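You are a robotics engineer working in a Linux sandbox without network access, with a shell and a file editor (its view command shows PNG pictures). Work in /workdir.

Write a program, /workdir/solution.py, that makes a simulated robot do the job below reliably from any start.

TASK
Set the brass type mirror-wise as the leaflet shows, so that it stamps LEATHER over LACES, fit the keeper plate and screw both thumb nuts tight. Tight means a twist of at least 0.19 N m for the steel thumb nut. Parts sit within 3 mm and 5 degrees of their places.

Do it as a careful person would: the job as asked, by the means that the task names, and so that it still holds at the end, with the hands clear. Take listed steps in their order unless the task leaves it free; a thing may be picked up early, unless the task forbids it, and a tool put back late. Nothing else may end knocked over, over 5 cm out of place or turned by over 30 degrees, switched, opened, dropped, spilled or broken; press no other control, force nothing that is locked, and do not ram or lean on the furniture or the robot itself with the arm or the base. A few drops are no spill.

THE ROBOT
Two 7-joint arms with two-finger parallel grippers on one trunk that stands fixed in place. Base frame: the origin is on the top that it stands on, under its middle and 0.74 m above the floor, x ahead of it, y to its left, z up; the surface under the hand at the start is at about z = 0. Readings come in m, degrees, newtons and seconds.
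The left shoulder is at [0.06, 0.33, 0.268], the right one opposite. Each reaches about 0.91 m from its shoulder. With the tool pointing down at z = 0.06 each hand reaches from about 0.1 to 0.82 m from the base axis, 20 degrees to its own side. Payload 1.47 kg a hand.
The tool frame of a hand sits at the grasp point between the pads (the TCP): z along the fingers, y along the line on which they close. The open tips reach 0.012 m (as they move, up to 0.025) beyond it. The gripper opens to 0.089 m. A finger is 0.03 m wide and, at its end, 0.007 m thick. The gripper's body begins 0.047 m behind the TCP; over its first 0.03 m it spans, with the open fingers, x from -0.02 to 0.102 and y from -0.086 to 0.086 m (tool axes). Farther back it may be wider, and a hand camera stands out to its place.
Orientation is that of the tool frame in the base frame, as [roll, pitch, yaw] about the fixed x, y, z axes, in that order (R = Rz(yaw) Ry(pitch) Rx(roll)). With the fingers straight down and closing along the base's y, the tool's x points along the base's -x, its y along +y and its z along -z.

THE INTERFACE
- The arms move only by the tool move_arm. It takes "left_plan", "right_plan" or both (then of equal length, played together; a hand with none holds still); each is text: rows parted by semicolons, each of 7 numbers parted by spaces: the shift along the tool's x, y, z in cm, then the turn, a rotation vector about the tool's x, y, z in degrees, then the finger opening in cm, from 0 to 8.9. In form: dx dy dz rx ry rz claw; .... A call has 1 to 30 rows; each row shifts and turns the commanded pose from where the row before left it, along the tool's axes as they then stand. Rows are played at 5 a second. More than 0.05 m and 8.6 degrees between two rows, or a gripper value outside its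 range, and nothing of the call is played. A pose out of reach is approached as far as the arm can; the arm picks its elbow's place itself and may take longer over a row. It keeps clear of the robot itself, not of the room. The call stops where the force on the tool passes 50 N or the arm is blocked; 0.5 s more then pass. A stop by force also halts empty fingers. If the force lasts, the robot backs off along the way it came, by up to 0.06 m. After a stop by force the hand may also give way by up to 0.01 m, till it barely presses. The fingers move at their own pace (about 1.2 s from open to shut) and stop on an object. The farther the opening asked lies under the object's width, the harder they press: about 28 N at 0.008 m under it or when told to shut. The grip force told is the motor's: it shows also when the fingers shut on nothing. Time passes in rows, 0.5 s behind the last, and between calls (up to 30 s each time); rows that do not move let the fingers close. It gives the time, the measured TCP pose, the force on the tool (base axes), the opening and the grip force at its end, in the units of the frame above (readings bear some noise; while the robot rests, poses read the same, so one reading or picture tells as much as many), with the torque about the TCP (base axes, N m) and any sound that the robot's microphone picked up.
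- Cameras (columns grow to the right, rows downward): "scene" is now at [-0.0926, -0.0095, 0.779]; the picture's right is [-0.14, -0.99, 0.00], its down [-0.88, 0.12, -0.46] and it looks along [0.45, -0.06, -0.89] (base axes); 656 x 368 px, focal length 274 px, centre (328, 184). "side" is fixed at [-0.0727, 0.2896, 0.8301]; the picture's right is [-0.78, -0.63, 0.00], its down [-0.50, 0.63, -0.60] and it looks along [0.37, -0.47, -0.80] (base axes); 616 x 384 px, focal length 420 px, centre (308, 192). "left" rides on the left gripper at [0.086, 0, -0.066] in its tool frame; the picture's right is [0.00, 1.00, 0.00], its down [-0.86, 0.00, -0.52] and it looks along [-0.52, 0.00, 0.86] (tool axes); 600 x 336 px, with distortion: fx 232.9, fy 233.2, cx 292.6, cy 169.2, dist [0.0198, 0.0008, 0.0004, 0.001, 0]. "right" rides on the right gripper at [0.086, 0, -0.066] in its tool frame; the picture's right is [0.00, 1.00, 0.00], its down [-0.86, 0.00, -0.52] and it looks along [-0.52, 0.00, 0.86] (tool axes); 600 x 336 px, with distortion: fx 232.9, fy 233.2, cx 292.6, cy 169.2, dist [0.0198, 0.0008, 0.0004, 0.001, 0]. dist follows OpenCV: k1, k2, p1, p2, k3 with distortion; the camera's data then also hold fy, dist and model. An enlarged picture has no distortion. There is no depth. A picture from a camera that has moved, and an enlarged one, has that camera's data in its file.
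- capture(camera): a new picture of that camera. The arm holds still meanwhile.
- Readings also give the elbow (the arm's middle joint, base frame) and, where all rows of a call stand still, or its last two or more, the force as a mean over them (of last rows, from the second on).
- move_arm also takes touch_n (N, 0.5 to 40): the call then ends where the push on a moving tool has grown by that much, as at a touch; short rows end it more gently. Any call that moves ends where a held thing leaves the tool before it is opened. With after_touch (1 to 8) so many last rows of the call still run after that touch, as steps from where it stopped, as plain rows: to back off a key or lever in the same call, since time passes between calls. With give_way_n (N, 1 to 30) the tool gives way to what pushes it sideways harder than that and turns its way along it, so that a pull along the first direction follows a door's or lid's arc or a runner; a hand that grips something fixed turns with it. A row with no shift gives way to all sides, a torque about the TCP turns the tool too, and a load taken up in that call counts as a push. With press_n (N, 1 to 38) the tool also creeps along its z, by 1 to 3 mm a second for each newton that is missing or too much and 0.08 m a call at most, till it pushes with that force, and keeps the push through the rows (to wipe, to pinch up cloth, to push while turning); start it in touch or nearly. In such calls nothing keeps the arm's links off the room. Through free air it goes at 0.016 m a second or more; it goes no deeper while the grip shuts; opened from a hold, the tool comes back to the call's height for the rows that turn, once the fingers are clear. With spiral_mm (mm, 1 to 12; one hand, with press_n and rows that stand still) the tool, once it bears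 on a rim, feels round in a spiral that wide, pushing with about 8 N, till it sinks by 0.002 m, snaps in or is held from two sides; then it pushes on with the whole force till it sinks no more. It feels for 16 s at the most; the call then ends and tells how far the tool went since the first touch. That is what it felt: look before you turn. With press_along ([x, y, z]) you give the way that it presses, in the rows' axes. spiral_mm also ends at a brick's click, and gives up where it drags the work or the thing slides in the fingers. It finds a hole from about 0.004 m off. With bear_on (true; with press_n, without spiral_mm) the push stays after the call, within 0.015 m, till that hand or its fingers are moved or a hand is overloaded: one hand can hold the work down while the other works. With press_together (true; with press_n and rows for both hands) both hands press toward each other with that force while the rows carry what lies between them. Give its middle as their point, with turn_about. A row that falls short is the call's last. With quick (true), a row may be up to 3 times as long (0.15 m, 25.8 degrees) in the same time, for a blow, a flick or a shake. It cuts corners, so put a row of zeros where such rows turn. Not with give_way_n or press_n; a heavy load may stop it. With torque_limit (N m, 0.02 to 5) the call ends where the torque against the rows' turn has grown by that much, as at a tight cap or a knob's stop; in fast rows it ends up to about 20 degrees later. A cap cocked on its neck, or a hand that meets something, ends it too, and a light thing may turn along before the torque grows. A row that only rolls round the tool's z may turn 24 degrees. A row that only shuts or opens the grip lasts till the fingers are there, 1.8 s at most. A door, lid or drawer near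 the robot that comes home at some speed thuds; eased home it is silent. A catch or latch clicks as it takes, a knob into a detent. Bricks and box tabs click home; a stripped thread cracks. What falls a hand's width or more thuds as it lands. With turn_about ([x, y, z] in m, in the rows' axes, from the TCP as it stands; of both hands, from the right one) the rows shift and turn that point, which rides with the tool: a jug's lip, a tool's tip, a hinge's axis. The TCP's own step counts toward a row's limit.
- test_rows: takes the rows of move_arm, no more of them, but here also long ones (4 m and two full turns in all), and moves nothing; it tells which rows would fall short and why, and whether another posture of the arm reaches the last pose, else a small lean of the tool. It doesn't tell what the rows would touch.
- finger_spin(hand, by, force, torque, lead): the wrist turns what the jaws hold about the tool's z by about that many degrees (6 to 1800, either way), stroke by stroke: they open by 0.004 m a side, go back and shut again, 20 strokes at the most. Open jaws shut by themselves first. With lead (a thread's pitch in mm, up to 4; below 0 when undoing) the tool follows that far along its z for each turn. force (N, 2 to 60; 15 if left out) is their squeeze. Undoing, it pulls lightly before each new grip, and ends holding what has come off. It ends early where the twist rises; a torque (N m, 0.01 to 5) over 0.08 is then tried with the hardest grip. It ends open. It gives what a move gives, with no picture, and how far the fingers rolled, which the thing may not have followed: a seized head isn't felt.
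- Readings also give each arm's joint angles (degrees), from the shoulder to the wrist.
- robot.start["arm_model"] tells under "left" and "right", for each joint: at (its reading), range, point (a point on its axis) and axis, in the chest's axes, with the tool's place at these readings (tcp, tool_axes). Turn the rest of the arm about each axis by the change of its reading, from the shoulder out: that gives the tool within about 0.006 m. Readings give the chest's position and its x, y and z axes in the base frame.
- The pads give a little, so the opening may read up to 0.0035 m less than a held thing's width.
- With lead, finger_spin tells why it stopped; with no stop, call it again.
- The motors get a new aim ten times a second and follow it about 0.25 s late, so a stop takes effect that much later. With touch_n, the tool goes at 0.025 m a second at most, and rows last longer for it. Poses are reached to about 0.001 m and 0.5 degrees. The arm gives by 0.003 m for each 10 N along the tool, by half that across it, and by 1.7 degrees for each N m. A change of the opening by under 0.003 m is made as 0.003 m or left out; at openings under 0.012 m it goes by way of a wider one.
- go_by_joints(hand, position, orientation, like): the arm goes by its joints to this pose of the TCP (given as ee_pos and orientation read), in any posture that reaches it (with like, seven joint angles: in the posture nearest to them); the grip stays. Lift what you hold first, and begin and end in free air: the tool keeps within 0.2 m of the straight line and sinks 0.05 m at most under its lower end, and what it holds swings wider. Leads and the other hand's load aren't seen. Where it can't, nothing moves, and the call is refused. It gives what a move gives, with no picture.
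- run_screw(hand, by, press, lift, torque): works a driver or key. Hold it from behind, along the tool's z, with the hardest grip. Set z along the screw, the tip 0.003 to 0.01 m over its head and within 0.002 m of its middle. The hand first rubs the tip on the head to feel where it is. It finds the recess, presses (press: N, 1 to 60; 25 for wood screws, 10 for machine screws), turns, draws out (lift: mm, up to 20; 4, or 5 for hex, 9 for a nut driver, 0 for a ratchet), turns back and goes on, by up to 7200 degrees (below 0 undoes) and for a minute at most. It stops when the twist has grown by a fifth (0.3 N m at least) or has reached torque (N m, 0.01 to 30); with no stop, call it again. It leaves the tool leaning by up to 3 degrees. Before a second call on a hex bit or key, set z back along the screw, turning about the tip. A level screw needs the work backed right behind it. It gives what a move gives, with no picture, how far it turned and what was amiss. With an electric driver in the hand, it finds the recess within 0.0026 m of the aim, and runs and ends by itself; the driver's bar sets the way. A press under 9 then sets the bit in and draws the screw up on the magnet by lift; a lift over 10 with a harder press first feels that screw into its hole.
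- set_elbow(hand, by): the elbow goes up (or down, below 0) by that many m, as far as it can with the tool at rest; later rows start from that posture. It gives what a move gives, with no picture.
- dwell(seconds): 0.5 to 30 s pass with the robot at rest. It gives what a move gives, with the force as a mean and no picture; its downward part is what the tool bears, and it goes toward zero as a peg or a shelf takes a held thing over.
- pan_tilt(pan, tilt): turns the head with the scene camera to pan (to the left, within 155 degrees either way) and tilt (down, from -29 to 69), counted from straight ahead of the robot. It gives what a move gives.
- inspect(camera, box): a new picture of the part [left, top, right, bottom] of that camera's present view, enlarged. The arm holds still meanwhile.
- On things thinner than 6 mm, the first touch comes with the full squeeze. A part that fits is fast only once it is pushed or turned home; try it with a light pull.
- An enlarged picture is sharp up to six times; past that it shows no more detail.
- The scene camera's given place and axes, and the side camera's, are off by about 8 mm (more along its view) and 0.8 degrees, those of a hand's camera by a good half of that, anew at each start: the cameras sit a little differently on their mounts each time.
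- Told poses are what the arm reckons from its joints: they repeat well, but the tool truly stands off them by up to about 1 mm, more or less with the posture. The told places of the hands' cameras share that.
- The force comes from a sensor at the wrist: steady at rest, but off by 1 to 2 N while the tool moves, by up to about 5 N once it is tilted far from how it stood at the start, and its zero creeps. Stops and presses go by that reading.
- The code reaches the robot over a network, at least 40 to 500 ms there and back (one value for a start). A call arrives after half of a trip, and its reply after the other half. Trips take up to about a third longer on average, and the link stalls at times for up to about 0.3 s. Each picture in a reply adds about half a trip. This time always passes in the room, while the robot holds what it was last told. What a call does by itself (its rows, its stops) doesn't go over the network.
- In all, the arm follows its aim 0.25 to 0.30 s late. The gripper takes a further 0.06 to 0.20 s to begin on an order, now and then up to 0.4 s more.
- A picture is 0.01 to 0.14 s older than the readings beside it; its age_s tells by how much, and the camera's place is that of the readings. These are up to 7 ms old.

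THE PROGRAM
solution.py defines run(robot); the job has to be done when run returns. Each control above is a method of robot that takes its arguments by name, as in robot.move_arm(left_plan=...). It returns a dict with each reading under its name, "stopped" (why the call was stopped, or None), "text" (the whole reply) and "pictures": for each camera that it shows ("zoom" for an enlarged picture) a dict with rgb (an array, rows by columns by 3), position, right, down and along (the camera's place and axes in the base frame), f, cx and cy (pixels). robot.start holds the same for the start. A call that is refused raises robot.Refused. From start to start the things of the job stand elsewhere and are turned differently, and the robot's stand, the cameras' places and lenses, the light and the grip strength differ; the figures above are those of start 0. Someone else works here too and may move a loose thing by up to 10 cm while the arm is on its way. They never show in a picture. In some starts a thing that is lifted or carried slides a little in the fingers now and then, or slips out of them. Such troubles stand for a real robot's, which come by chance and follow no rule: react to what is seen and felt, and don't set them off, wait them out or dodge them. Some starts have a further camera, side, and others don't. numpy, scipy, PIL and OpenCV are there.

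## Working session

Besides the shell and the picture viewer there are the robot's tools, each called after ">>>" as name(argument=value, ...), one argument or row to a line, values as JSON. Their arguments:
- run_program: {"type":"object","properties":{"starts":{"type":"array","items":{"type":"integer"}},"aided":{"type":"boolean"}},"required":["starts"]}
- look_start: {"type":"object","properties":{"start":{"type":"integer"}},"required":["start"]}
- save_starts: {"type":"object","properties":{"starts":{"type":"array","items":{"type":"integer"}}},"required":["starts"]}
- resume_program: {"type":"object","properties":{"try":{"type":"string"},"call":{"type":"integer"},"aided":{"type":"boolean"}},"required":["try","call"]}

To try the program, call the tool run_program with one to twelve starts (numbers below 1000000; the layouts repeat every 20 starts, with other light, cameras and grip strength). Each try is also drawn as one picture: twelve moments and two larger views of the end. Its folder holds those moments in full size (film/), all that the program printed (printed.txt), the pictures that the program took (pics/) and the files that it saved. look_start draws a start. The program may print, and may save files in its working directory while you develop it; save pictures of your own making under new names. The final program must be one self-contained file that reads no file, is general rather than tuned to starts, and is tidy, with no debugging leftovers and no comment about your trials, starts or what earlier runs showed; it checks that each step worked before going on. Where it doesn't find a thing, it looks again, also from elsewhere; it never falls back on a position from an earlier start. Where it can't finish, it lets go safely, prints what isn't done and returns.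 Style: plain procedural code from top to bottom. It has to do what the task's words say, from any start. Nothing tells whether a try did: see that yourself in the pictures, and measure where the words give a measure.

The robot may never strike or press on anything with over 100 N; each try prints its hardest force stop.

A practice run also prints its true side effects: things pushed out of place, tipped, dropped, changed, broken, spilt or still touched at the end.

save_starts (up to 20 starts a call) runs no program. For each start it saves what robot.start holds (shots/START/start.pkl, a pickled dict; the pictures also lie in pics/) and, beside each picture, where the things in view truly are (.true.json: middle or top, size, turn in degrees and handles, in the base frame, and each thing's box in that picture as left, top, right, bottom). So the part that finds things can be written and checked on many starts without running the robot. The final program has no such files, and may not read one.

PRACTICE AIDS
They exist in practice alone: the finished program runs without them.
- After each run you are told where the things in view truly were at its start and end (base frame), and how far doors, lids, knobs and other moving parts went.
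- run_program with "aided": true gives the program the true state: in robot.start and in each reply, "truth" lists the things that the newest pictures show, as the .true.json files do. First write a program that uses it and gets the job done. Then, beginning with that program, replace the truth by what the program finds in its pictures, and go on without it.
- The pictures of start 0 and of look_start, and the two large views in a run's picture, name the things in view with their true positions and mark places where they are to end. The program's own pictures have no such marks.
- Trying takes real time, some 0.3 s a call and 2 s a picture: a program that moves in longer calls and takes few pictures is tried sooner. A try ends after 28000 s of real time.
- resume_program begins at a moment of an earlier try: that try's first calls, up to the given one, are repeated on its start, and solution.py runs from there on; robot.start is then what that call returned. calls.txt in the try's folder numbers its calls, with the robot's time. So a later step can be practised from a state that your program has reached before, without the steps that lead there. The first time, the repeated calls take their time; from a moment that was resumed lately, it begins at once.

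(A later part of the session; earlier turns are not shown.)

```bash
cd /workdir && cat src/5_vision.py src/6_setup.py
```

```text
# ---------------------------------------------------------------- seeing

def camera_pose(picture):
    result = pose(picture["position"])
    axes = np.column_stack([picture["right"], picture["down"], picture["along"]])
    result[:3, :3] = Rotation.from_matrix(axes).as_matrix()
    return result


def make_view(picture, correction):
    """An enlarged picture with its camera's corrected pose."""
    rgb = picture["rgb"].astype(np.float32)
    return Record(pose=camera_pose(picture) @ correction, focal=picture["f"],
                  centre=np.array([picture["cx"], picture["cy"]]), rgb=cv2.GaussianBlur(rgb, (0, 0), 0.8),
                  screens=boxes(), tool=None, hand=None)


def project(view, points):
    local = (points - view.pose[:3, 3]) @ view.pose[:3, :3]
    return local[..., :2] / np.maximum(local[..., 2:], 1e-3) * view.focal + view.centre


def sample(image, pixels):
    pixels = pixels.astype(np.float32)
    return cv2.remap(image, pixels[..., 0], pixels[..., 1], cv2.INTER_LINEAR, borderMode=cv2.BORDER_REPLICATE)


def in_picture(view, pixels, margin=2):
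    height, width = view.rgb.shape[:2]
    return ((pixels >= margin) & (pixels < [width - 1 - margin, height - 1 - margin])).all(axis=-1)


def enlarge(job, camera, at, correction, target, span):
    """A view of a target that shows a given span across, from a camera that stands at a pose."""
    lens = job.lenses[camera]
    size = np.array(lens["rgb"].shape[1::-1])
    local = apply(inverse(at), target)
    middle = local[:2] / local[2] * lens["f"] + [lens["cx"], lens["cy"]]
    half = size / 2 * np.clip(span * lens["f"] / local[2] / size[0], 1 / 6, 0.98)
    middle = np.clip(middle, half, size - half)
    box = [int(round(value)) for value in (*(middle - half), *(middle + half))]
    return make_view(job.robot.inspect(camera=camera, box=box)["pictures"]["zoom"], correction)


def hand_view(job, hand, target, span):
    arm = job.arms[hand]
    view = enlarge(job, hand, arm.aim @ arm.mount @ arm.correction, arm.correction, target, span)
    view.hand, view.tool = hand, view.pose @ inverse(arm.mount @ arm.correction)
    view.screens = placed(view.tool, finger_solid(job.reading[hand + "_grip_width"]))
    return view


def scene_view(job, target, span):
    return enlarge(job, "scene", job.head @ job.head_correction, job.head_correction, target, span)


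def from_above(view, grid):
    """A view's colours at a grid of points, and which of those points it shows."""
    pixels = project(view, grid)
    shrink = np.linalg.norm(pixels[1, 1] - pixels[0, 0]) / 2 ** 0.5
    image = cv2.GaussianBlur(view.rgb, (0, 0), 0.4 * shrink) if shrink > 1.5 else view.rgb
    return sample(image, pixels), in_picture(view, pixels)


def ground_grid(middle, reach, cell, height):
    x, y = (middle[k] + cell * np.arange(-round(reach[k] / cell), round(reach[k] / cell) + 1) for k in (0, 1))
    return np.stack([*np.meshgrid(x, y), np.full((len(y), len(x)), height)], axis=-1)


def edge_field(colours):
    """The edges of an image as two channels: their strength times cosine and sine of twice their angle."""
    logs = np.log(colours + 25)
    dx, dy = cv2.Sobel(logs, -1, 1, 0, scale=1 / 8), cv2.Sobel(logs, -1, 0, 1, scale=1 / 8)
    field = np.stack([(dy ** 2 - dx ** 2).mean(axis=2), (-2 * dx * dy).mean(axis=2)], axis=-1)
    return cv2.GaussianBlur(field / (np.linalg.norm(field, axis=2, keepdims=True) + 0.05 ** 2), (0, 0), 0.8)


def on_ground(points, eye, height):
    """Where points appear on a level plane, seen from the eye."""
    return eye[:2] + (points[:, :2] - eye[:2]) * (height - eye[2]) / (points[:, 2:] - eye[2])


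def seen_edges(model, core, frame, eye):
    if core is None:
        return model
    return model[~hidden(model[:, :3], apply(inverse(frame), eye), core, 0.3 * MM)]


def match(views, model, core, guesses, reach, cell, tint=None):
    """Slides each guessed pose over the ground and scores how well the views show the model's edges there.

    The guesses share their x and y. A tint gives, for a view and the colours on a grid, how much each
    point looks like the thing, and for a pose the polygons that should look so and those that shouldn't.
    Returns for each guess a map of scores, and the grid of shifts that belongs to the maps.
    """
    middle = guesses[0][:3, 3]
    height = np.mean([guess[2, 3] for guess in guesses])
    pad = int((np.linalg.norm(model[:, :3], axis=1).max() * 1.3 + 0.006) / cell)
    grid = ground_grid(middle, np.round(np.divide(reach, cell)) * cell + pad * cell, cell, height)
    scores = [0] * len(guesses)
    for view in views:
        eye = view.pose[:3, 3]
        colours, shown = from_above(view, grid)
        shown &= ~hidden(grid.reshape(-1, 3), eye, view.screens, -2 * MM).reshape(shown.shape)
        looks = np.zeros(shown.shape) if tint is None else tint[0](view, colours)
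        field = (np.dstack([edge_field(colours), looks]) * shown[..., None]).astype(np.float32)
        for k, guess in enumerate(guesses):
            part = seen_edges(model, core, guess, eye)
            spots = on_ground(apply(guess, part[:, :3]), eye, height)
            ahead = on_ground(apply(guess, part[:, :3] + part[:, 3:6] * MM), eye, height) - spots
            angle = 2 * np.arctan2(ahead[:, 1], ahead[:, 0])
            weight = np.minimum(np.linalg.norm(ahead, axis=1) / MM, 1)
            column, row = np.clip(np.round((spots - middle[:2]) / cell).astype(int) + pad, 0, 2 * pad).T
            stamp = np.zeros((2 * pad + 1, 2 * pad + 1, 3), np.float32)
            np.add.at(stamp, (row, column), np.column_stack([np.cos(angle), np.sin(angle), 0 * angle])
                      * (weight / weight.sum())[:, None])
            if tint is not None:
                stamp[..., 2] = tint[1](guess, eye, lambda p: (on_ground(p, eye, height) - middle[:2]) / cell + pad,
                                        stamp.shape[:2])
            scores[k] = scores[k] + cv2.matchTemplate(field, stamp, cv2.TM_CCORR) / len(views)
    return scores, (grid[pad:-pad, pad:-pad] - middle) * [1, 1, 0]


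def best_matches(views, model, core, guesses, reach, cell, tint=None):
    """Each guess at its best shift, as (score, pose), the best first."""
    scores, shifts = match(views, model, core, guesses, reach, cell, tint)
    found = [(float(score.max()), pose(shifts.reshape(-1, 3)[score.argmax()]) @ guess)
             for score, guess in zip(scores, guesses)]
    return sorted(found, key=lambda item: -item[0])


def find_edges(view, frame, part, reach):
    """Looks across each projected edge for the picture's edge. Returns its pixels, normals and what was found."""
    points = apply(frame, part[:, :3])
    pixels = project(view, points)
    along = unit(project(view, points + part[:, 3:6] @ frame[:3, :3].T * 0.1 * MM) - pixels)
    across = along[:, ::-1] * [1, -1]
    reach = max(2.0, reach * view.focal / np.median((points - view.pose[:3, 3]) @ view.pose[:3, 2]))
    steps = np.linspace(-reach - 1, reach + 1, int(min(4 * reach, 120)) // 2 * 2 + 5)
    profile = sum(sample(view.rgb, (pixels + k * along)[:, None] + across[:, None] * steps[:, None])
                  for k in (-1.5, 0, 1.5)) / 3
    slope = (profile[:, 2:] - profile[:, :-2]) / (steps[2] - steps[0])
    strength = np.where(part[:, 6:] == 0, np.sqrt((slope ** 2).mean(axis=2)), slope.mean(axis=2) * part[:, 6:])
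    contrast = strength / (profile[:, 1:-1].mean(axis=2) + 25)
    left, mid, right = strength[:, :-2], strength[:, 1:-1], strength[:, 2:]
    worth = ((mid >= left) & (mid > right)) * np.minimum(contrast[:, 1:-1], 0.1) * (1.5 - (steps[2:-2] / reach) ** 2)
    pick = (np.arange(len(part)), worth.argmax(axis=1))
    offset = steps[2:-2][pick[1]] + (steps[1] - steps[0]) * np.clip(
        (left - right)[pick] / np.minimum(2 * (left - 2 * mid + right)[pick], -1e-6), -0.5, 0.5)
    found = (worth[pick] > 0) & (contrast[:, 1:-1][pick] > 0.018)
    return pixels + across * offset[:, None], across, found


def fit_edges(views, model, core, place, spread, reaches, screens=None):
    """Fits numbers, each near zero within its spread, so that place(numbers, view) puts the model on its edges.

    Returns the numbers and the share of the edges in sight that the pictures bear out.
    """
    numbers = np.zeros(len(spread))
    for reach in reaches:
        sightings, count = [], 0
        for view in views:
            frame, eye = place(numbers, view), view.pose[:3, 3]
            part = seen_edges(model, core, frame, eye)
            points = apply(frame, part[:, :3])
            free = in_picture(view, project(view, points), 4) & ~hidden(points, eye, view.screens, -0.5 * MM)
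            if screens is not None:
                free &= ~hidden(points, eye, screens, 0.7 * MM)
            if free.sum() > 2:
                pixels, across, found = find_edges(view, frame, part[free], reach)
                scale = np.median((points[free] - eye) @ view.pose[:3, 2]) / view.focal
                sightings.append((view, part[free][found], pixels[found], across[found] * scale))
                count += free.sum()
        if sum(len(sighting[1]) for sighting in sightings) < 10:
            return numbers, 0.0

        def misses(values):
            return np.concatenate([((project(v, apply(place(values, v), part[:, :3])) - pixels) * across).sum(axis=1)
                                   for v, part, pixels, across in sightings])

        miss = misses(numbers)
        slopes = np.column_stack([(misses(numbers + step) - miss) / 1e-3 for step in np.diag(spread) * 1e-3])
        change = np.zeros(len(spread))
        for _ in range(6):
            weight = 1 / (1 + ((miss + slopes @ change) / (reach / 3)) ** 2) ** 2 / (reach / 1.5) ** 2
            change = -np.linalg.solve((slopes.T * weight) @ slopes + np.eye(len(spread)),
                                      (slopes.T * weight) @ miss + numbers / spread)
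        numbers = numbers + change * spread
    return numbers, float((np.abs(miss + slopes @ change) < reach / 2).sum() / count)


def fit_pose(views, model, core, guess, spread, reaches, screens=None):
    """Refines a pose. The spread is in mm along and in degrees about the base's axes; reaches are in mm.

    Each of several views may be off by a little of its own.
    """
    def place(numbers, view=None):
        frame = moved_to(pose(rotvec=numbers[3:6]) @ guess, guess[:3, 3] + numbers[:3] * MM)
        for k, own in enumerate(numbers[6:].reshape(-1, 2)):
            if views[k] is view:
                frame[:3, 3] += view.pose[:3, :2] @ own * MM
        return frame

    spread = np.array([*spread, *[0.25] * 2 * len(views) * (len(views) > 1)], float)
    numbers, support = fit_edges(views, model, core, place, spread, np.array(reaches) * MM, screens)
    return place(numbers), support


# ---------------------------------------------------------------- finding the work

def new_job(robot):
    """The record of all that is known."""
    job = Record(robot=robot, reading=robot.start, arms={}, things=[], places=type_places(), lost_at=None,
                 holder=None, bench=None, leaflet=None,
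                 head=None, head_correction=np.eye(4), lenses=robot.start["pictures"])
    for hand in HANDS:
        aim = tool_pose(robot.start, hand)
        job.arms[hand] = Record(aim=aim, opening=OPEN, parked=False, load=None, grip=None, holder=None, setbacks=[],
                                mount=inverse(aim) @ camera_pose(robot.start["pictures"][hand]), correction=np.eye(4))
    return job


def aim_head(job, target):
    way = np.subtract(target, job.lenses["scene"]["position"])
    job.robot.pan_tilt(pan=float(heading(way)), tilt=float(min(slant(unit(way)) - 90, 68)))
    job.head = camera_pose(job.robot.capture(camera="scene")["pictures"]["scene"])


def find_holder(job):
    """Finds the holder and its board with the head camera."""
    model = np.vstack([HOLDER_OUTLINE, HOLDER_SLOTS, HOLDER_HANDLE])
    for target in ((0.35, 0, HOLDER_TOP), (0.35, 0.2, HOLDER_TOP), (0.35, -0.2, HOLDER_TOP)):
        aim_head(job, target)
        view = scene_view(job, target, 1.05)
        guesses = [pose(target, (0, 0, yaw)) for yaw in range(-30, 31, 2)]
        for _, guess in best_matches([view], model, None, guesses, (0.15, 0.2), 2 * MM)[:3]:
            holder, support = fit_pose([view], np.vstack([HOLDER_OUTLINE, BOARD_OUTLINE]), None, guess,
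                                       (10, 10, 15, 1, 1, 2), (8, 8, 5, 3, 2))
            if support > 0.6:
                job.holder = job.bench = moved_to(level(holder), (*holder[:2, 3], HOLDER_TOP))
                return view, holder
    raise RuntimeError("the type holder is not in sight")


def correct_head(job, view, holder_seen):
    """Corrects the head camera's pose so that it shows the holder where it is known to be."""
    truer = job.holder @ inverse(holder_seen) @ view.pose
    job.head_correction = job.head_correction @ inverse(view.pose) @ truer
    view.pose = truer
    return job.holder


def find_leaflet(job):
    """Finds the foot of the leaflet, which stands behind the board and is in the hands' way."""
    for span in (0.9, 1.2):
        middle = apply(job.holder, (0.23, 0, -HOLDER_TOP))
        view = scene_view(job, middle, span)
        guesses = [moved_to(job.holder, middle) @ turn(z=yaw) for yaw in range(-16, 17)]
        fits = [fit_pose([view], LEAFLET_FOOT, None, guess, (10, 10, 0.1, 0.1, 0.1, 2), (12, 8, 4, 2))
                for _, guess in best_matches([view], LEAFLET_FOOT, None, guesses, (0.07, 0.12), 2 * MM)[:3]]
        leaflet, support = max(fits, key=lambda fit: fit[1])
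        if support > 0.6:
            job.leaflet = leaflet
            return
    raise RuntimeError("the leaflet is not in sight")


def fit_mount(views, holder):
    """The camera's correction and the holder's pose that explain views of it from all round, and their support."""
    model = np.vstack([HOLDER_OUTLINE, HOLDER_SLOTS, HOLDER_HANDLE])
    guesses = [holder @ turn(z=yaw) for yaw in range(-4, 5)]
    seen = [fit_pose([view], HOLDER_OUTLINE, None, best_matches([view], model, None, guesses, (0.03, 0.03), 2 * MM)[0][1],
                     (10, 10, 12, 0.6, 0.6, 2), (10, 8, 5, 3, 2))[0] for view in views]
    middle = np.array([*np.mean([frame[:2, 3] for frame in seen], axis=0), HOLDER_TOP])
    holder = pose(middle, (0, 0, np.median([heading(frame[:3, 0]) for frame in seen])))
    offset = np.mean([(middle - frame[:3, 3]) @ view.pose[:3, :3] for frame, view in zip(seen, views)], axis=0)

    def split(numbers):
        return pose(offset + numbers[6:9] * MM, numbers[9:]), holder @ pose(numbers[:3] * MM, numbers[3:6])

    def place(numbers, view):
        correction, frame = split(numbers)
        return view.pose @ inverse(view.pose @ correction) @ frame

    spread = np.array([10, 10, 0.01, 0.1, 0.1, 2, 6, 6, 10, 1, 1, 1])
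    numbers, support = fit_edges(views, HOLDER_OUTLINE, None, place, spread, np.array([6, 6, 4, 2, 1, 1]) * MM)
    return *split(numbers), support


def calibrate(job, hand):
    """Finds how the hand's camera truly sits, and the holder's pose. Tells whether that worked."""
    arm = job.arms[hand]
    bearing = heading(job.holder[:3, 3] - shoulder(hand))
    views = []
    for yaw in (40, 130, 220, 310):
        for tilt, centred, height in ((15, arm.mount[:3, 3], 0.175), (0, (0, 0, 0), 0.085)):
            attitude = tool_down((0, 0, 0), bearing + yaw * SIDE[hand], tilt)
            goal = moved_to(attitude, apply(job.holder, (0, 0, height)) - apply(attitude, centred))
            if not travel(job, hand, goal, OPEN):
                views.append(hand_view(job, hand, job.holder[:3, 3], 0.32))
    if len(views) < 6:
        return False
    correction, holder, support = fit_mount(views, job.holder)
    if support > 0.7:
        arm.correction, arm.holder = arm.correction @ correction, holder
        job.holder = job.bench = level(holder)
    return support > 0.7


def set_up(job):
    for hand in HANDS:
        aside = tool_down((0.38, 0.4 * SIDE[hand], 0.22), 120 * SIDE[hand])
        if hop(job, hand, between(job.arms[hand].aim, aside, stride=0.2, swing=100)):
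            raise RuntimeError(f"the {hand} hand cannot get out of the way")
    view, seen = find_holder(job)
    seen = correct_head(job, view, seen)
    find_leaflet(job)
    for hand in HANDS:
        if not (calibrate(job, hand) or calibrate(job, hand)):
            raise RuntimeError(f"the {hand} camera does not make out the holder")
    job.leaflet = job.holder @ inverse(seen) @ job.leaflet
    correct_head(job, view, seen)
```

```bash
cd /workdir && cat src/7_things.py src/8_stock.py
```

```text
# ---------------------------------------------------------------- telling the things apart

BLOCK_RESTS = ((turn(), 12.2 * MM, 180), (turn(x=180), 12.2 * MM, 180),  # attitude, height, yaws that differ
               (turn(y=90), 8 * MM, 360), (turn(x=100.6), 10.5 * MM, 360))
BLOCK_LEANS = [(attitude, -corners(placed(attitude, BLOCK_SOLID))[..., 2].min(), 360) for angle in range(15, 180, 15)
               for attitude in (turn(x=angle), turn(y=angle), turn(x=90) @ turn(z=angle))]
RESTS = {"block": [((attitude @ turn(z=half))[2, :3], height) for attitude, height, _ in BLOCK_RESTS for half in (0, 180)],
         "nut": [(np.array([0, 0, 1]), 5 * MM)],
         "plate": [(np.array([0, 0, 1]), 2 * MM)]}  # the way that points up, and the height


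def yellowness(colours):
    return np.log((np.minimum(1.15 * colours[..., 0], colours[..., 1]) + 8) / (colours[..., 2] + 8))


def brass_share(view, colours):
    """From 0 to 1: how much each colour looks like brass, which may also be burnt out to white."""
    plain = np.clip(np.percentile(yellowness(view.rgb[::8, ::8]), 55), -0.25, 0.25)
    return np.clip((yellowness(colours) - plain - 0.18) / 0.25, 0, 1)


def brass_tint(view, colours):
    glare = np.clip((colours[..., :2].min(axis=-1) - 225) / 20, 0, 1)
    return np.maximum(2 * brass_share(view, colours) - 1, 1.5 * glare - 1)


def paint(stamp, pixels, value):
    cv2.fillConvexPoly(stamp, cv2.convexHull(np.round(pixels * 16).astype(np.int32)), value, shift=4)


def block_stamp(frame, eye, to_pixels, shape):
    """Where a block at this pose shows brass; its dark face counts a little against."""
    stamp = np.zeros(shape, np.float32)
    for points in corners(BLOCK_CORE):
        paint(stamp, to_pixels(apply(frame, points)), 1)
    if apply(inverse(frame), eye)[2] > BLOCK_HALF[2]:
        paint(stamp, to_pixels(apply(frame, np.array(BLOCK_PANEL) * MM)), -0.1)
    return stamp


def levels_near(job, spot, reach=0.025):
    """The heights of the level faces that a thing near this spot may rest on."""
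    bearers = [thing for thing in job.things if thing.done or thing.kind == "plate"]
    frames, halves = joined([fixtures(job)] + [placed(thing.pose, HULLS[thing.kind]) for thing in bearers])
    local = np.einsum("oi,oij->oj", spot - frames[:, :3, 3], frames[:, :3, :3])
    beyond = (np.abs(local) - halves)[:, :2].max(axis=1)
    tops = frames[:, 2, 3] + halves[:, 2]
    floor = tops[beyond < -reach].max(initial=0)
    wide = halves[:, :2].min(axis=1) > 4.2 * MM
    return sorted({round(top, 3) for top in tops[(beyond < reach) & wide & (tops > floor - MM)]})


def distinct(matches, count):
    """The best matches, without those that lie close to a better one."""
    kept = []
    for _, frame in matches:
        steps = [inverse(known) @ frame for known in kept]
        if all(np.linalg.norm(step[:3, 3]) > 4 * MM or step[2, 2] < 0.97 or abs(step[0, 0]) < 0.93 for step in steps):
            kept.append(frame)
            if len(kept) == count:
                break
    return kept


def read_letter(views, frame):
    """The letter on a block's face, the block's pose turned to suit it, and how alike they are."""
    cell, size, slack = 0.2 * MM, 76, 5
    steps = (np.arange(size + 2 * slack) - (size + 2 * slack - 1) / 2) * cell
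    face = apply(frame, np.stack([*np.meshgrid(steps, steps), np.full((len(steps),) * 2, BLOCK_HALF[2])], axis=-1))
    images = [np.sqrt(from_above(view, face)[0].mean(axis=2)) for view in views
              if unit(apply(inverse(frame), view.pose[:3, 3]))[2] > 0.4]
    best = (None, frame, 0.0)
    for letter, parts in LETTERS.items() if images else ():
        shape = np.zeros((size, size), np.uint8)
        cv2.fillPoly(shape, [np.round((part[:, :2] * MM / cell + (size - 1) / 2) * 16).astype(np.int32)
                             for part in parts], 255, cv2.LINE_AA, shift=4)
        shape = cv2.GaussianBlur(shape.astype(np.float32), (0, 0), 0.8)[3:-3, 6:-6]
        for quarters in range(4):
            likeness = np.mean([cv2.matchTemplate(np.rot90(image, quarters).copy(), shape, cv2.TM_CCOEFF_NORMED).max()
                                for image in images])
            if likeness > best[2]:
                best = (letter, frame @ turn(z=90 * quarters), likeness)
    return best


def model_of(kind, letter=None):
    if kind == "block":
        return np.vstack([BLOCK_EDGES, edges(BLOCK_PANEL, 1.5)] + ([LETTER_EDGES[letter]] if letter else []))
    return NUT_EDGES if kind == "nut" else PLATE_EDGES


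def brass_cover(views, frame):
    """How well a block at this pose covers the brass in the views."""
    grid = ground_grid(frame[:3, 3], (0.03, 0.03), 0.5 * MM, frame[2, 3])
    scores = []
    for view in views:
        eye = view.pose[:3, 3]
        stamp = block_stamp(frame, eye, lambda p: (on_ground(p, eye, frame[2, 3]) - grid[0, 0, :2]) / (0.5 * MM),
                            grid.shape[:2])
        scores.append((stamp * brass_tint(view, from_above(view, grid)[0])).sum() * (0.5 * MM) ** 2 / BRASS_AREA)
    return np.mean(scores)


def brass_near(job, view, spot, reach):
    """The area of brass that a view shows around a spot, apart from the known things."""
    grid = ground_grid(spot, (reach + 0.012,) * 2, MM, spot[2])
    colours, shown = from_above(view, grid)
    known = joined([placed(job.bench, RESTS_SOLID)] + [thing_solid(t) for t in job.things if t.kind == "block"])
    beyond = view.pose[:3, 3] + 1.5 * (grid.reshape(-1, 3) - view.pose[:3, 3])
    free = ~hidden(beyond, view.pose[:3, 3], known, -MM).reshape(shown.shape)
    return (np.maximum(brass_tint(view, colours), 0) * shown * free).sum() * MM ** 2


def unclaimed(job, kind, matches):
    """The matches, the best first, without those that lie within a known thing or a fixture."""
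    gaps = clearance([frame for _, frame in matches], CORES[kind], surroundings(job))
    return sorted((item for item, gap in zip(matches, gaps) if gap > -3.5 * MM), key=lambda item: -item[0])


def at_rest(job, kind, frame):
    """The pose freed of small errors in tilt and height, if it is close to one in which the thing lies level."""
    for up, height in RESTS[kind]:
        world_up = frame[:3, :3] @ up
        for floor in levels_near(job, frame[:3, 3]):
            if slant(world_up) < 4 and abs(frame[2, 3] - floor - height) < 1.8 * MM:
                axis = unit(np.cross(world_up, [0, 0, 1]))
                return moved_to(pose(rotvec=axis * slant(world_up)) @ frame, (*frame[:2, 3], floor + height))
    return frame


def find_block(job, views, spot, reach, rests):
    """The block that the views show near a spot, lying in one of the given ways, or None."""
    model, screens = model_of("block"), surroundings(job)
    tint = (brass_tint, lambda *where: block_stamp(*where) * MM ** 2 / BRASS_AREA / 2)
    matches = []
    for floor in levels_near(job, spot):
        for attitude, height, span in rests:
            guesses = [pose((*spot[:2], floor + height), (0, 0, yaw)) @ attitude for yaw in range(0, span, 10)]
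            matches += best_matches(views, model, BLOCK_CORE, guesses, (reach, reach), MM, tint)
    best, least = None, 0.8
    spread = (2, 2, 1, 2, 2, 5) if rests is BLOCK_RESTS else (2, 2, 2, 6, 6, 6)
    for guess in distinct(unclaimed(job, "block", matches), 7 if rests is BLOCK_RESTS else 14):
        frame, support = fit_pose(views, model, BLOCK_CORE, guess, spread, (2, 1.5, 1, 0.8), screens)
        letter, turned, likeness = read_letter(views, frame)
        if likeness > 0.75:
            frame, support = fit_pose(views, model_of("block", letter), BLOCK_CORE, turned, (1, 1, 1, 2, 2, 3),
                                      (1.5, 1, 0.8), screens)
            letter, frame, likeness = read_letter(views, frame)
        score = support + brass_cover(views, frame) / 2
        if score > least and support > 0.5:
            best, least = Record(kind="block", pose=at_rest(job, "block", frame), done=False, score=score,
                                 letter=letter if likeness > 0.8 else None), score
    return best


def find_nut(job, views, spot, reach):
    """The nut that the views show near a spot, lying flat, leaning or on its rim, or None."""
    matches = []
    for floor in levels_near(job, spot):
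        for tilts in ((0,), (18, 36), (54, 72, 90)):
            guesses = [pose((*spot[:2], floor + abs(turn(y=tilt)[2, :3]) @ (12.2, 0, 5) * MM), (0, 0, yaw)) @ turn(y=tilt)
                       for tilt in tilts for yaw in range(0, 360 if tilt else 1, 15)]
            matches += best_matches(views, NUT_EDGES, NUT_CORE, guesses, (reach, reach), MM)
    fits = [fit_pose(views, NUT_EDGES, NUT_CORE, guess, (2, 2, 2, 6, 6, 6), (2, 2, 1.5, 1, 0.8), surroundings(job))
            for _, guess in unclaimed(job, "nut", matches)[:6]]
    frame, support = max(fits, key=lambda fit: fit[1], default=(None, 0))
    if support < 0.7:
        return None
    axis = frame[:3, 2] * np.sign(frame[2, 2])
    frame = pose(frame[:3, 3], (0, 0, heading(axis))) @ turn(y=slant(axis))
    return Record(kind="nut", pose=at_rest(job, "nut", frame), done=False, score=support, letter=None)


def blue_tint(_, colours):
    blueness = np.log((colours[..., 2] + 8) / (colours[..., 0] + 8))
    return np.clip((blueness - np.median(blueness) - 0.3) / 0.15, -1, 1)


def plate_stamp(frame, _, to_pixels, shape):
    stamp = np.zeros(shape, np.float32)
    for x0, x1, y, value in ((-30, 30, 102, 1), (7, 27, 57, 0), (-27, -7, 41, 0)):
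        paint(stamp, to_pixels(apply(frame, np.array(rectangle(x0, x1, -y, y, 2)) * MM)), value)
    return stamp / stamp.sum() / 2


def find_plate(job, views, spot, reach):
    """The keeper plate that the views show near a spot, or None."""
    screens = joined([thing_solid(thing) for thing in job.things])
    fits = []
    for height, rolls in ((0.022, (0,)), (0.04, (0,)), (0.032, (-25, -12, 12, 25)), (0.048, (-12, 0, 12))):
        guesses = [pose((*spot[:2], height), (0, 0, yaw)) @ turn(y=roll) for yaw in range(0, 360, 3) for roll in rolls]
        matches = best_matches(views, PLATE_EDGES, None, guesses, (reach, reach), 2 * MM, (blue_tint, plate_stamp))
        fits += [fit_pose(views, PLATE_EDGES, None, guess @ turn(z=yaw), (5, 5, 8, 6, 6, 2), (6, 4, 3, 2, 1.5), screens)
                 for _, guess in matches[:2] for yaw in (0, 180)]
        frame, support = max(fits, key=lambda fit: fit[1])
        if support > 0.85:
            break
    if support < 0.6:
        return None
    return Record(kind="plate", pose=at_rest(job, "plate", frame), done=False, score=support, letter=None)


def find_spots(job, view):
    """Places in a wide view that stand out and that no known thing explains, as (weight, place)."""
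    cell = 1.5 * MM
    grid = apply(job.bench, ground_grid((0, 0), (0.28, 0.48), cell, -12 * MM))
    colours, shown = from_above(view, grid)
    eye = view.pose[:3, 3]
    known = np.zeros(shown.shape, np.uint8)
    solids = [placed(job.holder, HOLDER_SOLID), placed(job.bench, RESTS_SOLID), placed(job.leaflet, LEAFLET_SOLID),
              view.screens]
    for points in corners(joined(solids + [thing_solid(thing) for thing in job.things])):
        if points[:, 2].max() < eye[2] - 0.02:
            flat = on_ground(apply(inverse(job.bench), points), apply(inverse(job.bench), eye), -12 * MM)
            paint(known, (flat - apply(inverse(job.bench), grid[0, 0])[:2]) / cell, 1)
    free = cv2.dilate(known | ~shown, np.ones((5, 5), np.uint8)) == 0
    field = edge_field(colours) * free[..., None]
    brass = cv2.erode(brass_share(view, colours), np.ones((3, 3), np.uint8)) * free

    def around(image, radius):
        return cv2.GaussianBlur(image.astype(np.float32), (0, 0), radius / cell)

    knobbly = around(np.linalg.norm(field, axis=2), 8 * MM) - np.linalg.norm(around(field, 8 * MM), axis=2)
    weight = (knobbly + 0.3 * around(brass, 7 * MM)) * np.clip(2 - 8 * around(brass, 35 * MM), 0, 1)
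    peaks = (weight >= cv2.dilate(weight, np.ones((15, 15), np.uint8))) & (weight > 0.03)
    return sorted(zip(weight[peaks], grid[peaks]), key=lambda spot: -spot[0])


# ---------------------------------------------------------------- keeping track of the things

def hand_cost(job, hand, tool, strain):
    """How unwelcome it is to bring this hand to a pose; more so where something went wrong near it before."""
    arm = job.arms[hand]
    setbacks = sum(np.hypot(*(past - tool)[:2, 3]) < 0.04 and np.trace(past[:3, :3].T @ tool[:3, :3]) > 2.8
                   for past in arm.setbacks)
    return (0.5 * (arm.parked and not job.arms[other(hand)].parked) + apart(arm.aim, tool)[1] / 360
            + 32 * max(0, strain - 0.75) ** 2 + 2 * setbacks)


def look_at(job, spot, standpoints, span, hands=HANDS):
    """Views of a spot from whichever hand suits; standpoints say where the spot is to lie in the tool's frame."""
    options = []
    for hand in hands:
        for yaw, tilt, spread in ((y, t, s) for y in range(0, 360, 30) for t in (0, 20, -20, 40) for s in (1, 0.5)):
            goals = [tool_down(spot, yaw, tilt) @ pose(np.multiply(point, (-1, -spread, -1))) for point in standpoints]
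            strain = max(strain_at(hand, goal) for goal in goals)
            if strain < 1:
                cost = max(hand_cost(job, hand, goal, strain) for goal in goals)
                options.append((cost + abs(tilt) / 25 + 1 / spread, hand, goals))
    tries = 0
    for _, hand, goals in sorted(options, key=lambda option: option[0]):
        if clearance(goals, hand_solid(OPEN), obstacles(job, hand)).min() > 0.015:
            if apart(job.arms[hand].aim, goals[-1])[0] < apart(job.arms[hand].aim, goals[0])[0]:
                goals.reverse()
            views = [hand_view(job, hand, spot, span) for goal in goals if not travel(job, hand, goal, OPEN)]
            tries += 1
            if len(views) > len(goals) / 2 or tries > 3:
                return views
    return []


def lacking(job):
    return [kind for kind, count in COUNTS.items()
            for _ in range(count - sum(thing.kind == kind for thing in job.things))]


def identify(job, views, spot, reach):
    """The block or nut that the views show near a spot, or None."""
    found = find_block(job, views, spot, reach, BLOCK_RESTS)
    if found is None or found.score < 1:
        rivals = [found, find_nut(job, views, spot, reach)]
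        if rivals[1] is None and max(brass_near(job, view, spot, reach) for view in views) > BRASS_AREA / 2:
            rivals.append(find_block(job, views, spot, reach, BLOCK_LEANS))
        found = max(filter(None, rivals), key=lambda thing: thing.score, default=None)
    return found


def examine(job, spot, reach=0.02, expected=None):
    """Looks closely at a spot, and enters and returns the block or nut that lies there, if one is lacking.

    A nut is taken to lie the same way round as the expected pose.
    """
    views = look_at(job, spot, CLOSE_LOOKS, 0.08 + 2 * reach)
    thing = identify(job, views, spot, reach) if views else None
    if thing is None or thing.kind not in lacking(job):
        return None
    if thing.kind == "nut" and expected is not None and thing.pose[:3, 2] @ expected[:3, 2] < -0.5:
        thing.pose = thing.pose @ turn(y=180)
    job.things.append(thing)
    return thing


def forget(job, thing):
    job.things = [known for known in job.things if known is not thing]


def look_again(job, thing):
    """Replaces what is known of a thing by what is seen at its place now."""
    forget(job, thing)
    if thing.kind == "plate":
        examine_plate(job, thing.pose[:3, 3])
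    else:
        examine(job, thing.pose[:3, 3], expected=thing.pose)


def examine_plate(job, spot):
    views = look_at(job, spot, WIDE_LOOKS, 0.42)
    plate = find_plate(job, views, spot, 0.12) if views else None
    if plate is not None:
        job.things.append(plate)
    return plate


def overviews(job, by_hand):
    """Wide views of the whole bench, one after another: from the head, or from the hands."""
    if by_hand:
        for x, y in ((-0.1, -0.3), (0.1, -0.3), (0.12, 0), (-0.13, 0), (0.1, 0.3), (-0.1, 0.3)):
            yield from look_at(job, apply(job.bench, (x, y, -0.02)), WIDE_LOOKS[:1], 0.5)
    else:
        for hand in HANDS:
            park(job, hand)
        yield from [scene_view(job, apply(job.bench, (0.02, y, -0.02)), 0.72) for y in (-0.2, 0.2)]


def plate_of(job):
    """The keeper plate; it is searched for if its place is not known."""
    for thing in job.things:
        if thing.kind == "plate":
            return thing
    middle = apply(job.bench, (-0.05, 0, 0))
    for by_hand in (False, True):
        for view in overviews(job, by_hand):
            glimpse = find_plate(job, [view], middle, 0.25)
            plate = glimpse and examine_plate(job, glimpse.pose[:3, 3])
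            if plate:
                return plate
    raise RuntimeError("the keeper plate is not to be found")


def likely_spots(job):
    """Places to look for what is lacking, as (place, reach), from the likely to the far-fetched."""
    if job.lost_at is not None:
        spot, job.lost_at = job.lost_at, None
        yield np.array([*spot[:2], 0.025]), 0.035
    for by_hand, least in ((False, 0.33), (False, 0.33), (None, None), (True, 0.33), (False, 0.14), (True, 0.2)):
        if by_hand is None:  # the wide views don't tell what lies on the holder or on the plate
            for frame in (job.holder, plate_of(job).pose):
                yield from ((apply(frame, (0, y, 0.005)), 0.04) for y in (-0.075, 0, 0.075))
            continue
        visited = []
        for view in overviews(job, by_hand):
            spots = [spot for weight, spot in find_spots(job, view) if weight > least]
            count = len(lacking(job))
            for spot in sorted(spots[:count], key=lambda place: place[1]) + spots[count:]:
                known = [thing.pose[:3, 3] for thing in job.things] + visited
                if all(np.hypot(*(spot - place)[:2]) > 0.016 for place in known):
                    visited.append(spot)
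                    yield spot, 0.02


def take_stock(job, *kinds):
    """Searches, ever more thoroughly, until all things of these kinds are known."""
    spots = likely_spots(job)
    while set(kinds) & set(lacking(job)):
        spot = next(spots, None)
        if spot is None:
            return
        examine(job, *spot)


def track_holder(job):
    """Looks whether the holder has been shifted; if so, all that is set in it has gone along."""
    views = look_at(job, job.holder[:3, 3], WIDE_LOOKS, 0.42)
    if not views:
        return
    known = job.arms[views[0].hand].holder
    guesses = [known @ turn(z=yaw) for yaw in range(-40, 41, 2)]
    guess = best_matches(views, np.vstack([HOLDER_OUTLINE, HOLDER_HANDLE]), None, guesses, (0.11, 0.11), 2 * MM)[0][1]
    screens = joined([thing_solid(thing) for thing in job.things if not thing.done])
    seen, support = max((fit_pose(views, HOLDER_OUTLINE, None, start, (3, 3, 0.01, 0.01, 0.01, 2), (4, 3, 2, 1.2), screens)
                         for start in (known, guess)), key=lambda fit: fit[1])
    distance, angle = apart(known, seen)
    if support > 0.7 and (distance > MM or angle > 0.5):
        step = seen @ inverse(known)
        job.holder = step @ job.holder
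        for arm in job.arms.values():
            arm.holder = step @ arm.holder
        for thing in job.things:
            thing.pose = step @ thing.pose if thing.done else thing.pose
```

```bash
cd /workdir && cat src/9_grips.py src/a_handle.py
```

```text
# ---------------------------------------------------------------- choosing a grip

def patch(*spans):
    """Points that fill a box given as (x0, x1, y0, y1, z0, z1) in mm."""
    axes = [np.linspace(low, high, int((high - low) / 1.5) + 1) for low, high in np.reshape(spans, (3, 2))]
    return np.stack(np.meshgrid(*axes), axis=-1).reshape(-1, 3) * MM


def hold(axis, width, face, least, cost=0.0, shun=None):
    """A way to hold a thing: the pads close along an axis, cover a least share of a face, and shun a part."""
    return Record(axis=np.array(axis, float), width=width * MM, face=face, least=least, cost=cost, shun=shun)


HOLDS = {"block": [hold((0, 1, 0), 18, patch(-8, 8, 0, 0, -4.4, 9), 0.3, shun=patch(-8, 8, 0, 0, -12.2, -4.4)),
                   hold((1, 0, 0), 16, patch(0, 0, -9, 9, -11.4, 9), 0.22),
                   hold((0, 1, 0), 23, patch(-8, 8, 0, 0, -11.4, -4.4), 0.7, 2),
                   hold((0, 0, 1), 24.4, patch(-5, 5, -6, 6, 0, 0), 0.6, 4)],
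         "nut": [hold(turn(z=yaw)[:3, 1], 25, patch(0, 0, 0, 0, -4.2, 4.2), 0.6) for yaw in range(0, 180, 15)]
         + [hold((0, 0, 1), 10, patch(-8, 8, -8, 8, 0, 0), 0.4)],
         "plate": [hold((1, 0, 0), 60, patch(0, 0, -12, 12, -1.6, 1.6), 0.6)]}
PAD_SHIFTS = np.array([pose((x * MM, 0, z * MM)) for x in (0, -4, 4, -8, 8, -11, 11, -14, 14, -17, 17)
                       for z in (-5, -3, -1, 0.7, 3, 4.5, 7)])
TILTS = np.arange(-30, 66, 5)


def under_pads(helds, points, width, margin):
    """For each way of holding, the share of the points that lie between the pads, grown by a margin."""
    local = points @ helds[:, :3, :3].transpose(0, 2, 1) + helds[:, None, :3, 3]
    return ((np.abs(local[..., 0]) < 15 * MM + margin) & (local[..., 2] < fingertip(width) + margin)).mean(axis=1)


def square_frames(thing, way):
    """Tool frames that close along a hold's axis or nearly so, each with the thing's pose once the pads square it."""
    for axis in (sign * thing.pose[:3, :3] @ way.axis for sign in (1, -1)):
        rise = 90 - slant(axis)
        level_tool = tool_down(thing.pose[:3, 3], heading(axis) - 90)
        for roll in (0, -10, 10, -20, 20, -30, 30):
            if abs(roll - rise) < (5.5 if thing.kind == "nut" else 11.5):
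                square = level_tool @ turn(x=-roll)
                yield square, square @ turn(x=rise) @ inverse(level_tool) @ thing.pose, (abs(roll) + abs(roll - rise)) / 5


def grip_options(job, thing, suits):
    for way in HOLDS[thing.kind]:
        for square, squared, askew in square_frames(thing, way):
            for tilt in TILTS:
                middle = square @ turn(y=tilt) @ pose((0, 0, -fingertip(way.width)))
                tools = middle @ PAD_SHIFTS
                helds = inverse(tools) @ squared
                share = under_pads(helds, way.face, way.width, -0.5 * MM)
                good = (share >= way.least) & (clearance(tools, finger_solid(way.width), TABLE_SOLID) > 1.2 * MM)
                if way.shun is not None:
                    good &= under_pads(helds, way.shun, way.width, 2 * MM) == 0
                costs = way.cost + askew + abs(tilt) / 60 + 4 * (1 - share) ** 2 + 20 * np.abs(PAD_SHIFTS[:, 0, 3])
                for hand in HANDS if good.any() else ():
                    strain = max(strain_at(hand, raised(middle, height)) for height in (0, 0.08))
                    if strain < 1:
                        later = suits(hand, helds[good], way.width) + hand_cost(job, hand, middle, strain)
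                        yield Record(hand=hand, costs=costs[good] + later, tools=tools[good], helds=helds[good], way=way)


def plan_grip(job, thing, suits):
    """The best grip on a thing, or None. suits(hand, helds, width) gives what each way of holding costs later on."""
    avoid = {hand: obstacles(job, hand, thing) for hand in HANDS}
    best, least = None, np.inf
    for group in sorted(grip_options(job, thing, suits), key=lambda option: option.costs.min()):
        width = group.way.width
        for spare, extra in ((9 * MM, 0), (5.5 * MM, 1.5)):
            worth = np.flatnonzero(group.costs + extra < least)
            if len(worth):
                solid = joined([hand_solid(width + spare), finger_solid(width)])
                gaps = np.minimum(*(clearance(raised(group.tools[worth], height), solid, avoid[group.hand], 4 * MM)
                                    for height in (0, 0.012)))
                costs = np.where(gaps > MM, group.costs[worth] + extra + (4 - gaps / MM) ** 2 / 8, np.inf)
                if costs.min() < least:
                    k, least = worth[costs.argmin()], costs.min()
                    best = Record(hand=group.hand, tool=group.tools[k], held=group.helds[k], width=width,
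                                  opening=width + spare, cost=least)
    return best


def laying_costs(kind, helds, width):
    """For each way of holding and each tilt of the tool, how good it is to set the thing down so."""
    attitudes = np.array([tool_down((0, 0, 0), 0, tilt) for tilt in TILTS])
    rows = (attitudes @ helds[:, None])[..., 2, :]
    lowest = (rows[..., :3] @ corners(SOLIDS[kind]).reshape(-1, 3).T).min(axis=-1) + rows[..., 3]
    room = (attitudes[:, 2, :3] @ corners(hand_solid(width + 8 * MM)).reshape(-1, 3).T).min(axis=-1) - lowest
    lean = np.degrees(np.arccos(np.clip(rows[..., 2], -1, 1)))
    if kind == "block":
        costs = np.select([lean < 23, np.abs(lean - 93) < 18, lean > 168],
                          [(lean / 13) ** 2, 30 + ((lean - 93) / 10) ** 2, 60], np.inf)
    else:
        costs = np.select([lean < 40, np.abs(lean - 90) < 9, lean > 160],
                          [(lean / 15) ** 2, 30 + ((lean - 90) / 3) ** 2, 60], np.inf)
    cramped = np.maximum(0, 4 - room / MM) ** 2 / 4
    return np.where(room > 1.5 * MM, costs + cramped + (TILTS / 50) ** 2, np.inf)


def suits_laying(kind):
    return lambda _, helds, width: laying_costs(kind, helds, width).min(axis=1)


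def suits_slot(job, place, margin):
    """Rates grips by whether the hand can set a block in its place, past the blocks that are set already."""
    done = [thing_solid(thing) for thing in job.things if thing.done]
    avoid = joined([placed(job.holder @ pose((0, -margin, 0)), HOLDER_SOLID), *done])

    def costs(hand, helds, width):
        centred = helds.copy()
        centred[:, 1, 3] = 0
        tools = job.holder @ place.local @ pose((margin, 0, 0)) @ inverse(centred)
        lean = slant(-tools[0, :3, 2])
        if abs(width - 18 * MM) > 1.5 * MM or lean > 21 or strain_at(hand, tools[0]) > 1:
            return np.inf
        gaps = clearance(tools, joined([finger_solid(width - 3 * MM), finger_solid(width + 2 * MM)]), avoid)
        return np.where(gaps > margin / 3, lean / 4, np.inf)
    return costs


def suits_studs(job):
    """Rates grips on the plate: square, in its middle, and within reach at the holder."""
    def costs(hand, helds, _):
        tool = job.holder @ inverse(helds[0])
        if slant(-tool[:3, 2]) > 3 or strain_at(hand, tool) > 1:
            return np.inf
        return 100 * np.abs(helds[:, 0, 3]) + 300 * np.abs(fingertip(0.06) - helds[:, 2, 3] - 4.5 * MM)
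    return costs


def suits_spinning(stud):
    """Rates grips on a nut: the tool must turn about the nut's own axis."""
    def costs(hand, helds, width):
        depth = fingertip(width) - helds[:, 2, 3]
        square = (helds[:, 2, 2] < -0.998) & (np.abs(helds[:, 0, 3]) < MM) & (depth < 3.5 * MM)
        return np.where(square, np.linalg.norm(stud - shoulder(hand)), np.inf)
    return costs


def free_spots(job, hand):
    """Places on the board where a thing can be set down and handled, the best first."""
    spots = apply(job.bench, [(x * MM, side * y * MM, BOARD_TOP - HOLDER_TOP) for x in range(-100, 111, 15)
                               for y in range(150, 271, 15) for side in (-1, 1)])
    taken = [thing.pose[:2, 3] for thing in job.things] + list(placed(job.bench, RESTS_SOLID)[0][:, :2, 3])
    room = np.linalg.norm(spots[:, None, :2] - np.array(taken), axis=2).min(axis=1)
    near_base = np.min([np.linalg.norm((spots - shoulder(h))[:, :2], axis=1) for h in HANDS], axis=0)
    way = np.linalg.norm(spots[:, :2] - job.arms[hand].aim[:2, 3], axis=1)
    costs = 100 * np.maximum(0, 0.06 - room) + 20 * np.maximum(0, 0.3 - near_base) + 2 * way
    return spots[np.argsort(costs)]


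# ---------------------------------------------------------------- picking up and putting down

def lift(job, hand, height=0.04):
    return slide(job, hand, raised(job.arms[hand].aim, height), stride=0.012)


def release(job, hand, spare=8 * MM):
    """Opens the fingers a little and draws them straight up."""
    arm = job.arms[hand]
    set_grip(job, hand, arm.grip.width + spare)
    arm.load = None
    lift(job, hand)


def holding(job, hand):
    return -5 * MM < job.reading[hand + "_grip_width"] - job.arms[hand].grip.width < 2 * MM


def pick(job, thing, grip):
    """Takes hold of a thing and lifts it. Where that fails, the hand is left empty and the thing is looked for."""
    hand, arm = grip.hand, job.arms[grip.hand]
    hover = raised(grip.tool, 0.04)
    if travel(job, hand, hover, grip.opening):
        return False
    view = hand_view(job, hand, thing.pose[:3, 3], 0.3 if thing.kind == "plate" else 0.09)
    frame, support = fit_pose([view], model_of(thing.kind, thing.letter), CORES[thing.kind], thing.pose,
                              (2, 2, 0.1, 0.2, 0.2, 0.01 if thing.kind == "nut" else 2), (3, 2, 1.2, 0.8),
                              surroundings(job, thing))
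    if support > 0.55 and apart(frame, thing.pose)[0] < 3 * MM:
        tool = frame @ inverse(thing.pose) @ grip.tool
        if not (settle(job, hand, raised(tool, 0.032)) or slide(job, hand, tool, stride=4 * MM, touch_n=6)):
            arm.grip = grip
            set_grip(job, hand, grip.width - 8 * MM)
            grip.held = pose(apply(inverse(tool_pose(job.reading, hand)), tool[:3, 3]) * [1, 0, 1]) @ grip.held
            if holding(job, hand) and not (slide(job, hand, raised(arm.aim, 0.01), stride=3 * MM, touch_n=10)
                                           and holding(job, hand)):
                forget(job, thing)
                arm.load = thing
                lift(job, hand, 0.03)
                return still_held(job, hand)
            set_grip(job, hand, grip.opening)
        arm.setbacks.append(tool)
        lift(job, hand)
    look_again(job, thing)
    return False


def still_held(job, hand):
    """Tells whether the load is still between the fingers; if not, it counts as lost."""
    arm = job.arms[hand]
    if arm.load is not None and not holding(job, hand):
        arm.load, job.lost_at = None, apply(tool_pose(job.reading, hand), arm.grip.held[:3, 3])
    return arm.load is not None


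def look_in_hand(job, hand):
    """Measures how the load sits between the fingers. Tells whether it was made out."""
    arm = job.arms[hand]
    thing, held = arm.load, arm.grip.held
    model, core = model_of(thing.kind, thing.letter), CORES[thing.kind]
    view = hand_view(job, hand, apply(arm.aim, held[:3, 3]), 0.3 if thing.kind == "plate" else 0.075)

    def fit(guess, spread, reaches):
        def place(numbers, _=None):
            return view.tool @ moved_to(pose(rotvec=numbers[3:]) @ guess, guess[:3, 3] + numbers[:3] * MM)

        numbers, support = fit_edges([view], model, core, place, np.array(spread), np.array(reaches) * MM)
        return support, inverse(view.tool) @ place(numbers)

    support, seen = fit(held, (1.5, 0.7, 0.15, 0.3, 1, 0.7), (2, 1.2, 0.8, 0.5))
    if support < 0.7:
        guesses = [moved_to(turn(y=swing) @ held, held[:3, 3] + np.array([x, 0, z]) * MM)
                   for swing in (0, -10, 10, -22, 22) for x in (0, -3, 3, -6, 6) for z in (0, 3, 6)]
        rough = sorted((fit(guess, (3, 0.7, 3, 0.3, 8, 0.7), (2.5, 1.5)) for guess in guesses), key=lambda f: -f[0])
        slid = max((fit(guess, (2, 0.7, 2, 0.3, 4, 0.7), (1.2, 0.8, 0.5)) for _, guess in rough[:4]), key=lambda f: f[0])
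        support, seen = slid if slid[0] > support + 0.1 else (support, seen)
    if support > 0.45:
        arm.grip.held = seen
    return support > 0.45


def laying_pose(job, hand, spot, yaw):
    """The tool's pose that sets the load down on a spot, as nearly upright as the grip allows."""
    grip, kind = job.arms[hand].grip, job.arms[hand].load.kind
    costs = laying_costs(kind, grip.held[None], grip.width)[0]
    attitude = tool_down((0, 0, 0), yaw, TILTS[costs.argmin()] if np.isfinite(costs.min()) else 0)
    load = placed(attitude @ grip.held, SOLIDS[kind])
    lowest = corners(joined([load, placed(attitude, finger_solid(grip.width))]))[..., 2].min()
    return moved_to(attitude, spot - [*(attitude @ grip.held)[:2, 3], lowest])


def put_down(job, hand):
    """Sets the load, if it is still there, down on a free part of the board and looks how it lies."""
    arm = job.arms[hand]
    thing, avoid, tried = arm.load, obstacles(job, hand), []
    for spot in free_spots(job, hand):
        if not still_held(job, hand):
            return None
        if any(np.linalg.norm(spot - place) < 0.04 for place in tried) or len(tried) > 5:
            continue
        solid = joined([hand_solid(arm.grip.width + 8 * MM), placed(arm.grip.held, SOLIDS[thing.kind])])
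        options = []
        for yaw in range(0, 360, 15):
            tool = laying_pose(job, hand, spot, yaw)
            strain = max(strain_at(hand, raised(tool, height)) for height in (0, 0.08))
            if strain < 1 and clearance([raised(tool, 4 * MM)], solid, avoid)[0] > 3.5 * MM:
                options.append((hand_cost(job, hand, tool, strain), yaw))
        if not options:
            continue
        tried.append(spot)
        yaw = min(options)[1]
        stopped = travel(job, hand, raised(laying_pose(job, hand, spot, yaw), 0.03))
        if still_held(job, hand) and not stopped:
            look_in_hand(job, hand)
            tool = laying_pose(job, hand, spot, yaw)
            slide(job, hand, raised(tool, 0.025))
            way = between(arm.aim, raised(tool, 4 * MM), stride=3 * MM)
            play(job, hand, way + between(way[-1], raised(tool, -4 * MM), stride=0.8 * MM), touch_n=4)
            if arm.aim[2, 3] < tool[2, 3] + 9 * MM:
                expected = arm.aim @ arm.grip.held
                release(job, hand)
                return examine(job, spot, expected=expected)
            lift(job, hand)
    raise RuntimeError(f"there is no room to put the {thing.kind} down")


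def way_out(job, thing):
    """The level shift that brings a thing farthest from all that stands beside it."""
    frames, halves = joined([surroundings(job, thing), placed(job.leaflet, LEAFLET_SOLID)])
    beside = corners((frames, halves))[..., 2].max(axis=1) > corners(thing_solid(thing))[..., 2].min() + 2 * MM

    def room(shift):
        path = [pose(shift * part) @ thing.pose for part in (0.1, 0.3, 0.6, 1)]
        gaps = clearance(path, SOLIDS[thing.kind], (frames[beside], halves[beside]), 0.03)
        return gaps.sum() + 5 * min(gaps.min(), 0)
    return max((turn(z=angle)[:3, 0] * 0.03 for angle in range(0, 360, 15)), key=room)


def drag(job, thing):
    """Draws a thing that no hand can grip out into the open, under the tips of the shut fingers."""
    shift, points = way_out(job, thing), corners(thing_solid(thing)).reshape(-1, 3)
    top = points[points[:, 2] > points[:, 2].max() - 3 * MM].mean(axis=0)
    top = thing.pose[:3, 3] if thing.kind == "plate" else top
    options = []
    for hand in HANDS:
        avoid = obstacles(job, hand, thing)
        for yaw, tilt, x in ((y, t, x) for y in range(0, 360, 15) for t in (0, 20, -20) for x in (0, -9, 9)):
            tool = tool_down(top, yaw, tilt) @ pose((x * MM, 0, -fingertip(0)))
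            strain = max(strain_at(hand, raised(tool, height)) for height in (0, 0.08))
            gap = clearance([tool, pose(shift) @ tool], hand_solid(0), avoid, 5 * MM).min() if strain < 1 else 0
            if gap > MM:
                options.append((hand_cost(job, hand, tool, strain) + abs(tilt) / 5 + abs(x) / 9 - gap / MM, hand, tool))
    if not options:
        raise RuntimeError(f"no hand can get at a {thing.kind}")
    _, hand, tool = min(options, key=lambda option: option[0])
    arm = job.arms[hand]
    if not travel(job, hand, raised(tool, 0.03), 0):
        if slide(job, hand, raised(tool, -5 * MM), stride=1.5 * MM, touch_n=3):
            slide(job, hand, pose(shift) @ arm.aim, stride=1.5 * MM, press_n=4)
            thing.pose = pose(shift / 2) @ thing.pose
        lift(job, hand)
    arm.setbacks.append(tool)
    look_again(job, thing)


def rearrange(job, thing):
    """Moves a thing to a free spot, righting it as far as it can. If it is hemmed in, makes room round it."""
    movers = [known for known in job.things
              if not known.done and known.kind != "plate" and apart(known.pose, thing.pose)[0] < 0.07]
    for mover in sorted(movers, key=lambda known: apart(known.pose, thing.pose)[0]):
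        grip = plan_grip(job, mover, suits_laying(mover.kind))
        if grip is not None:
            if pick(job, mover, grip):
                put_down(job, grip.hand)
            return
    drag(job, thing)
```

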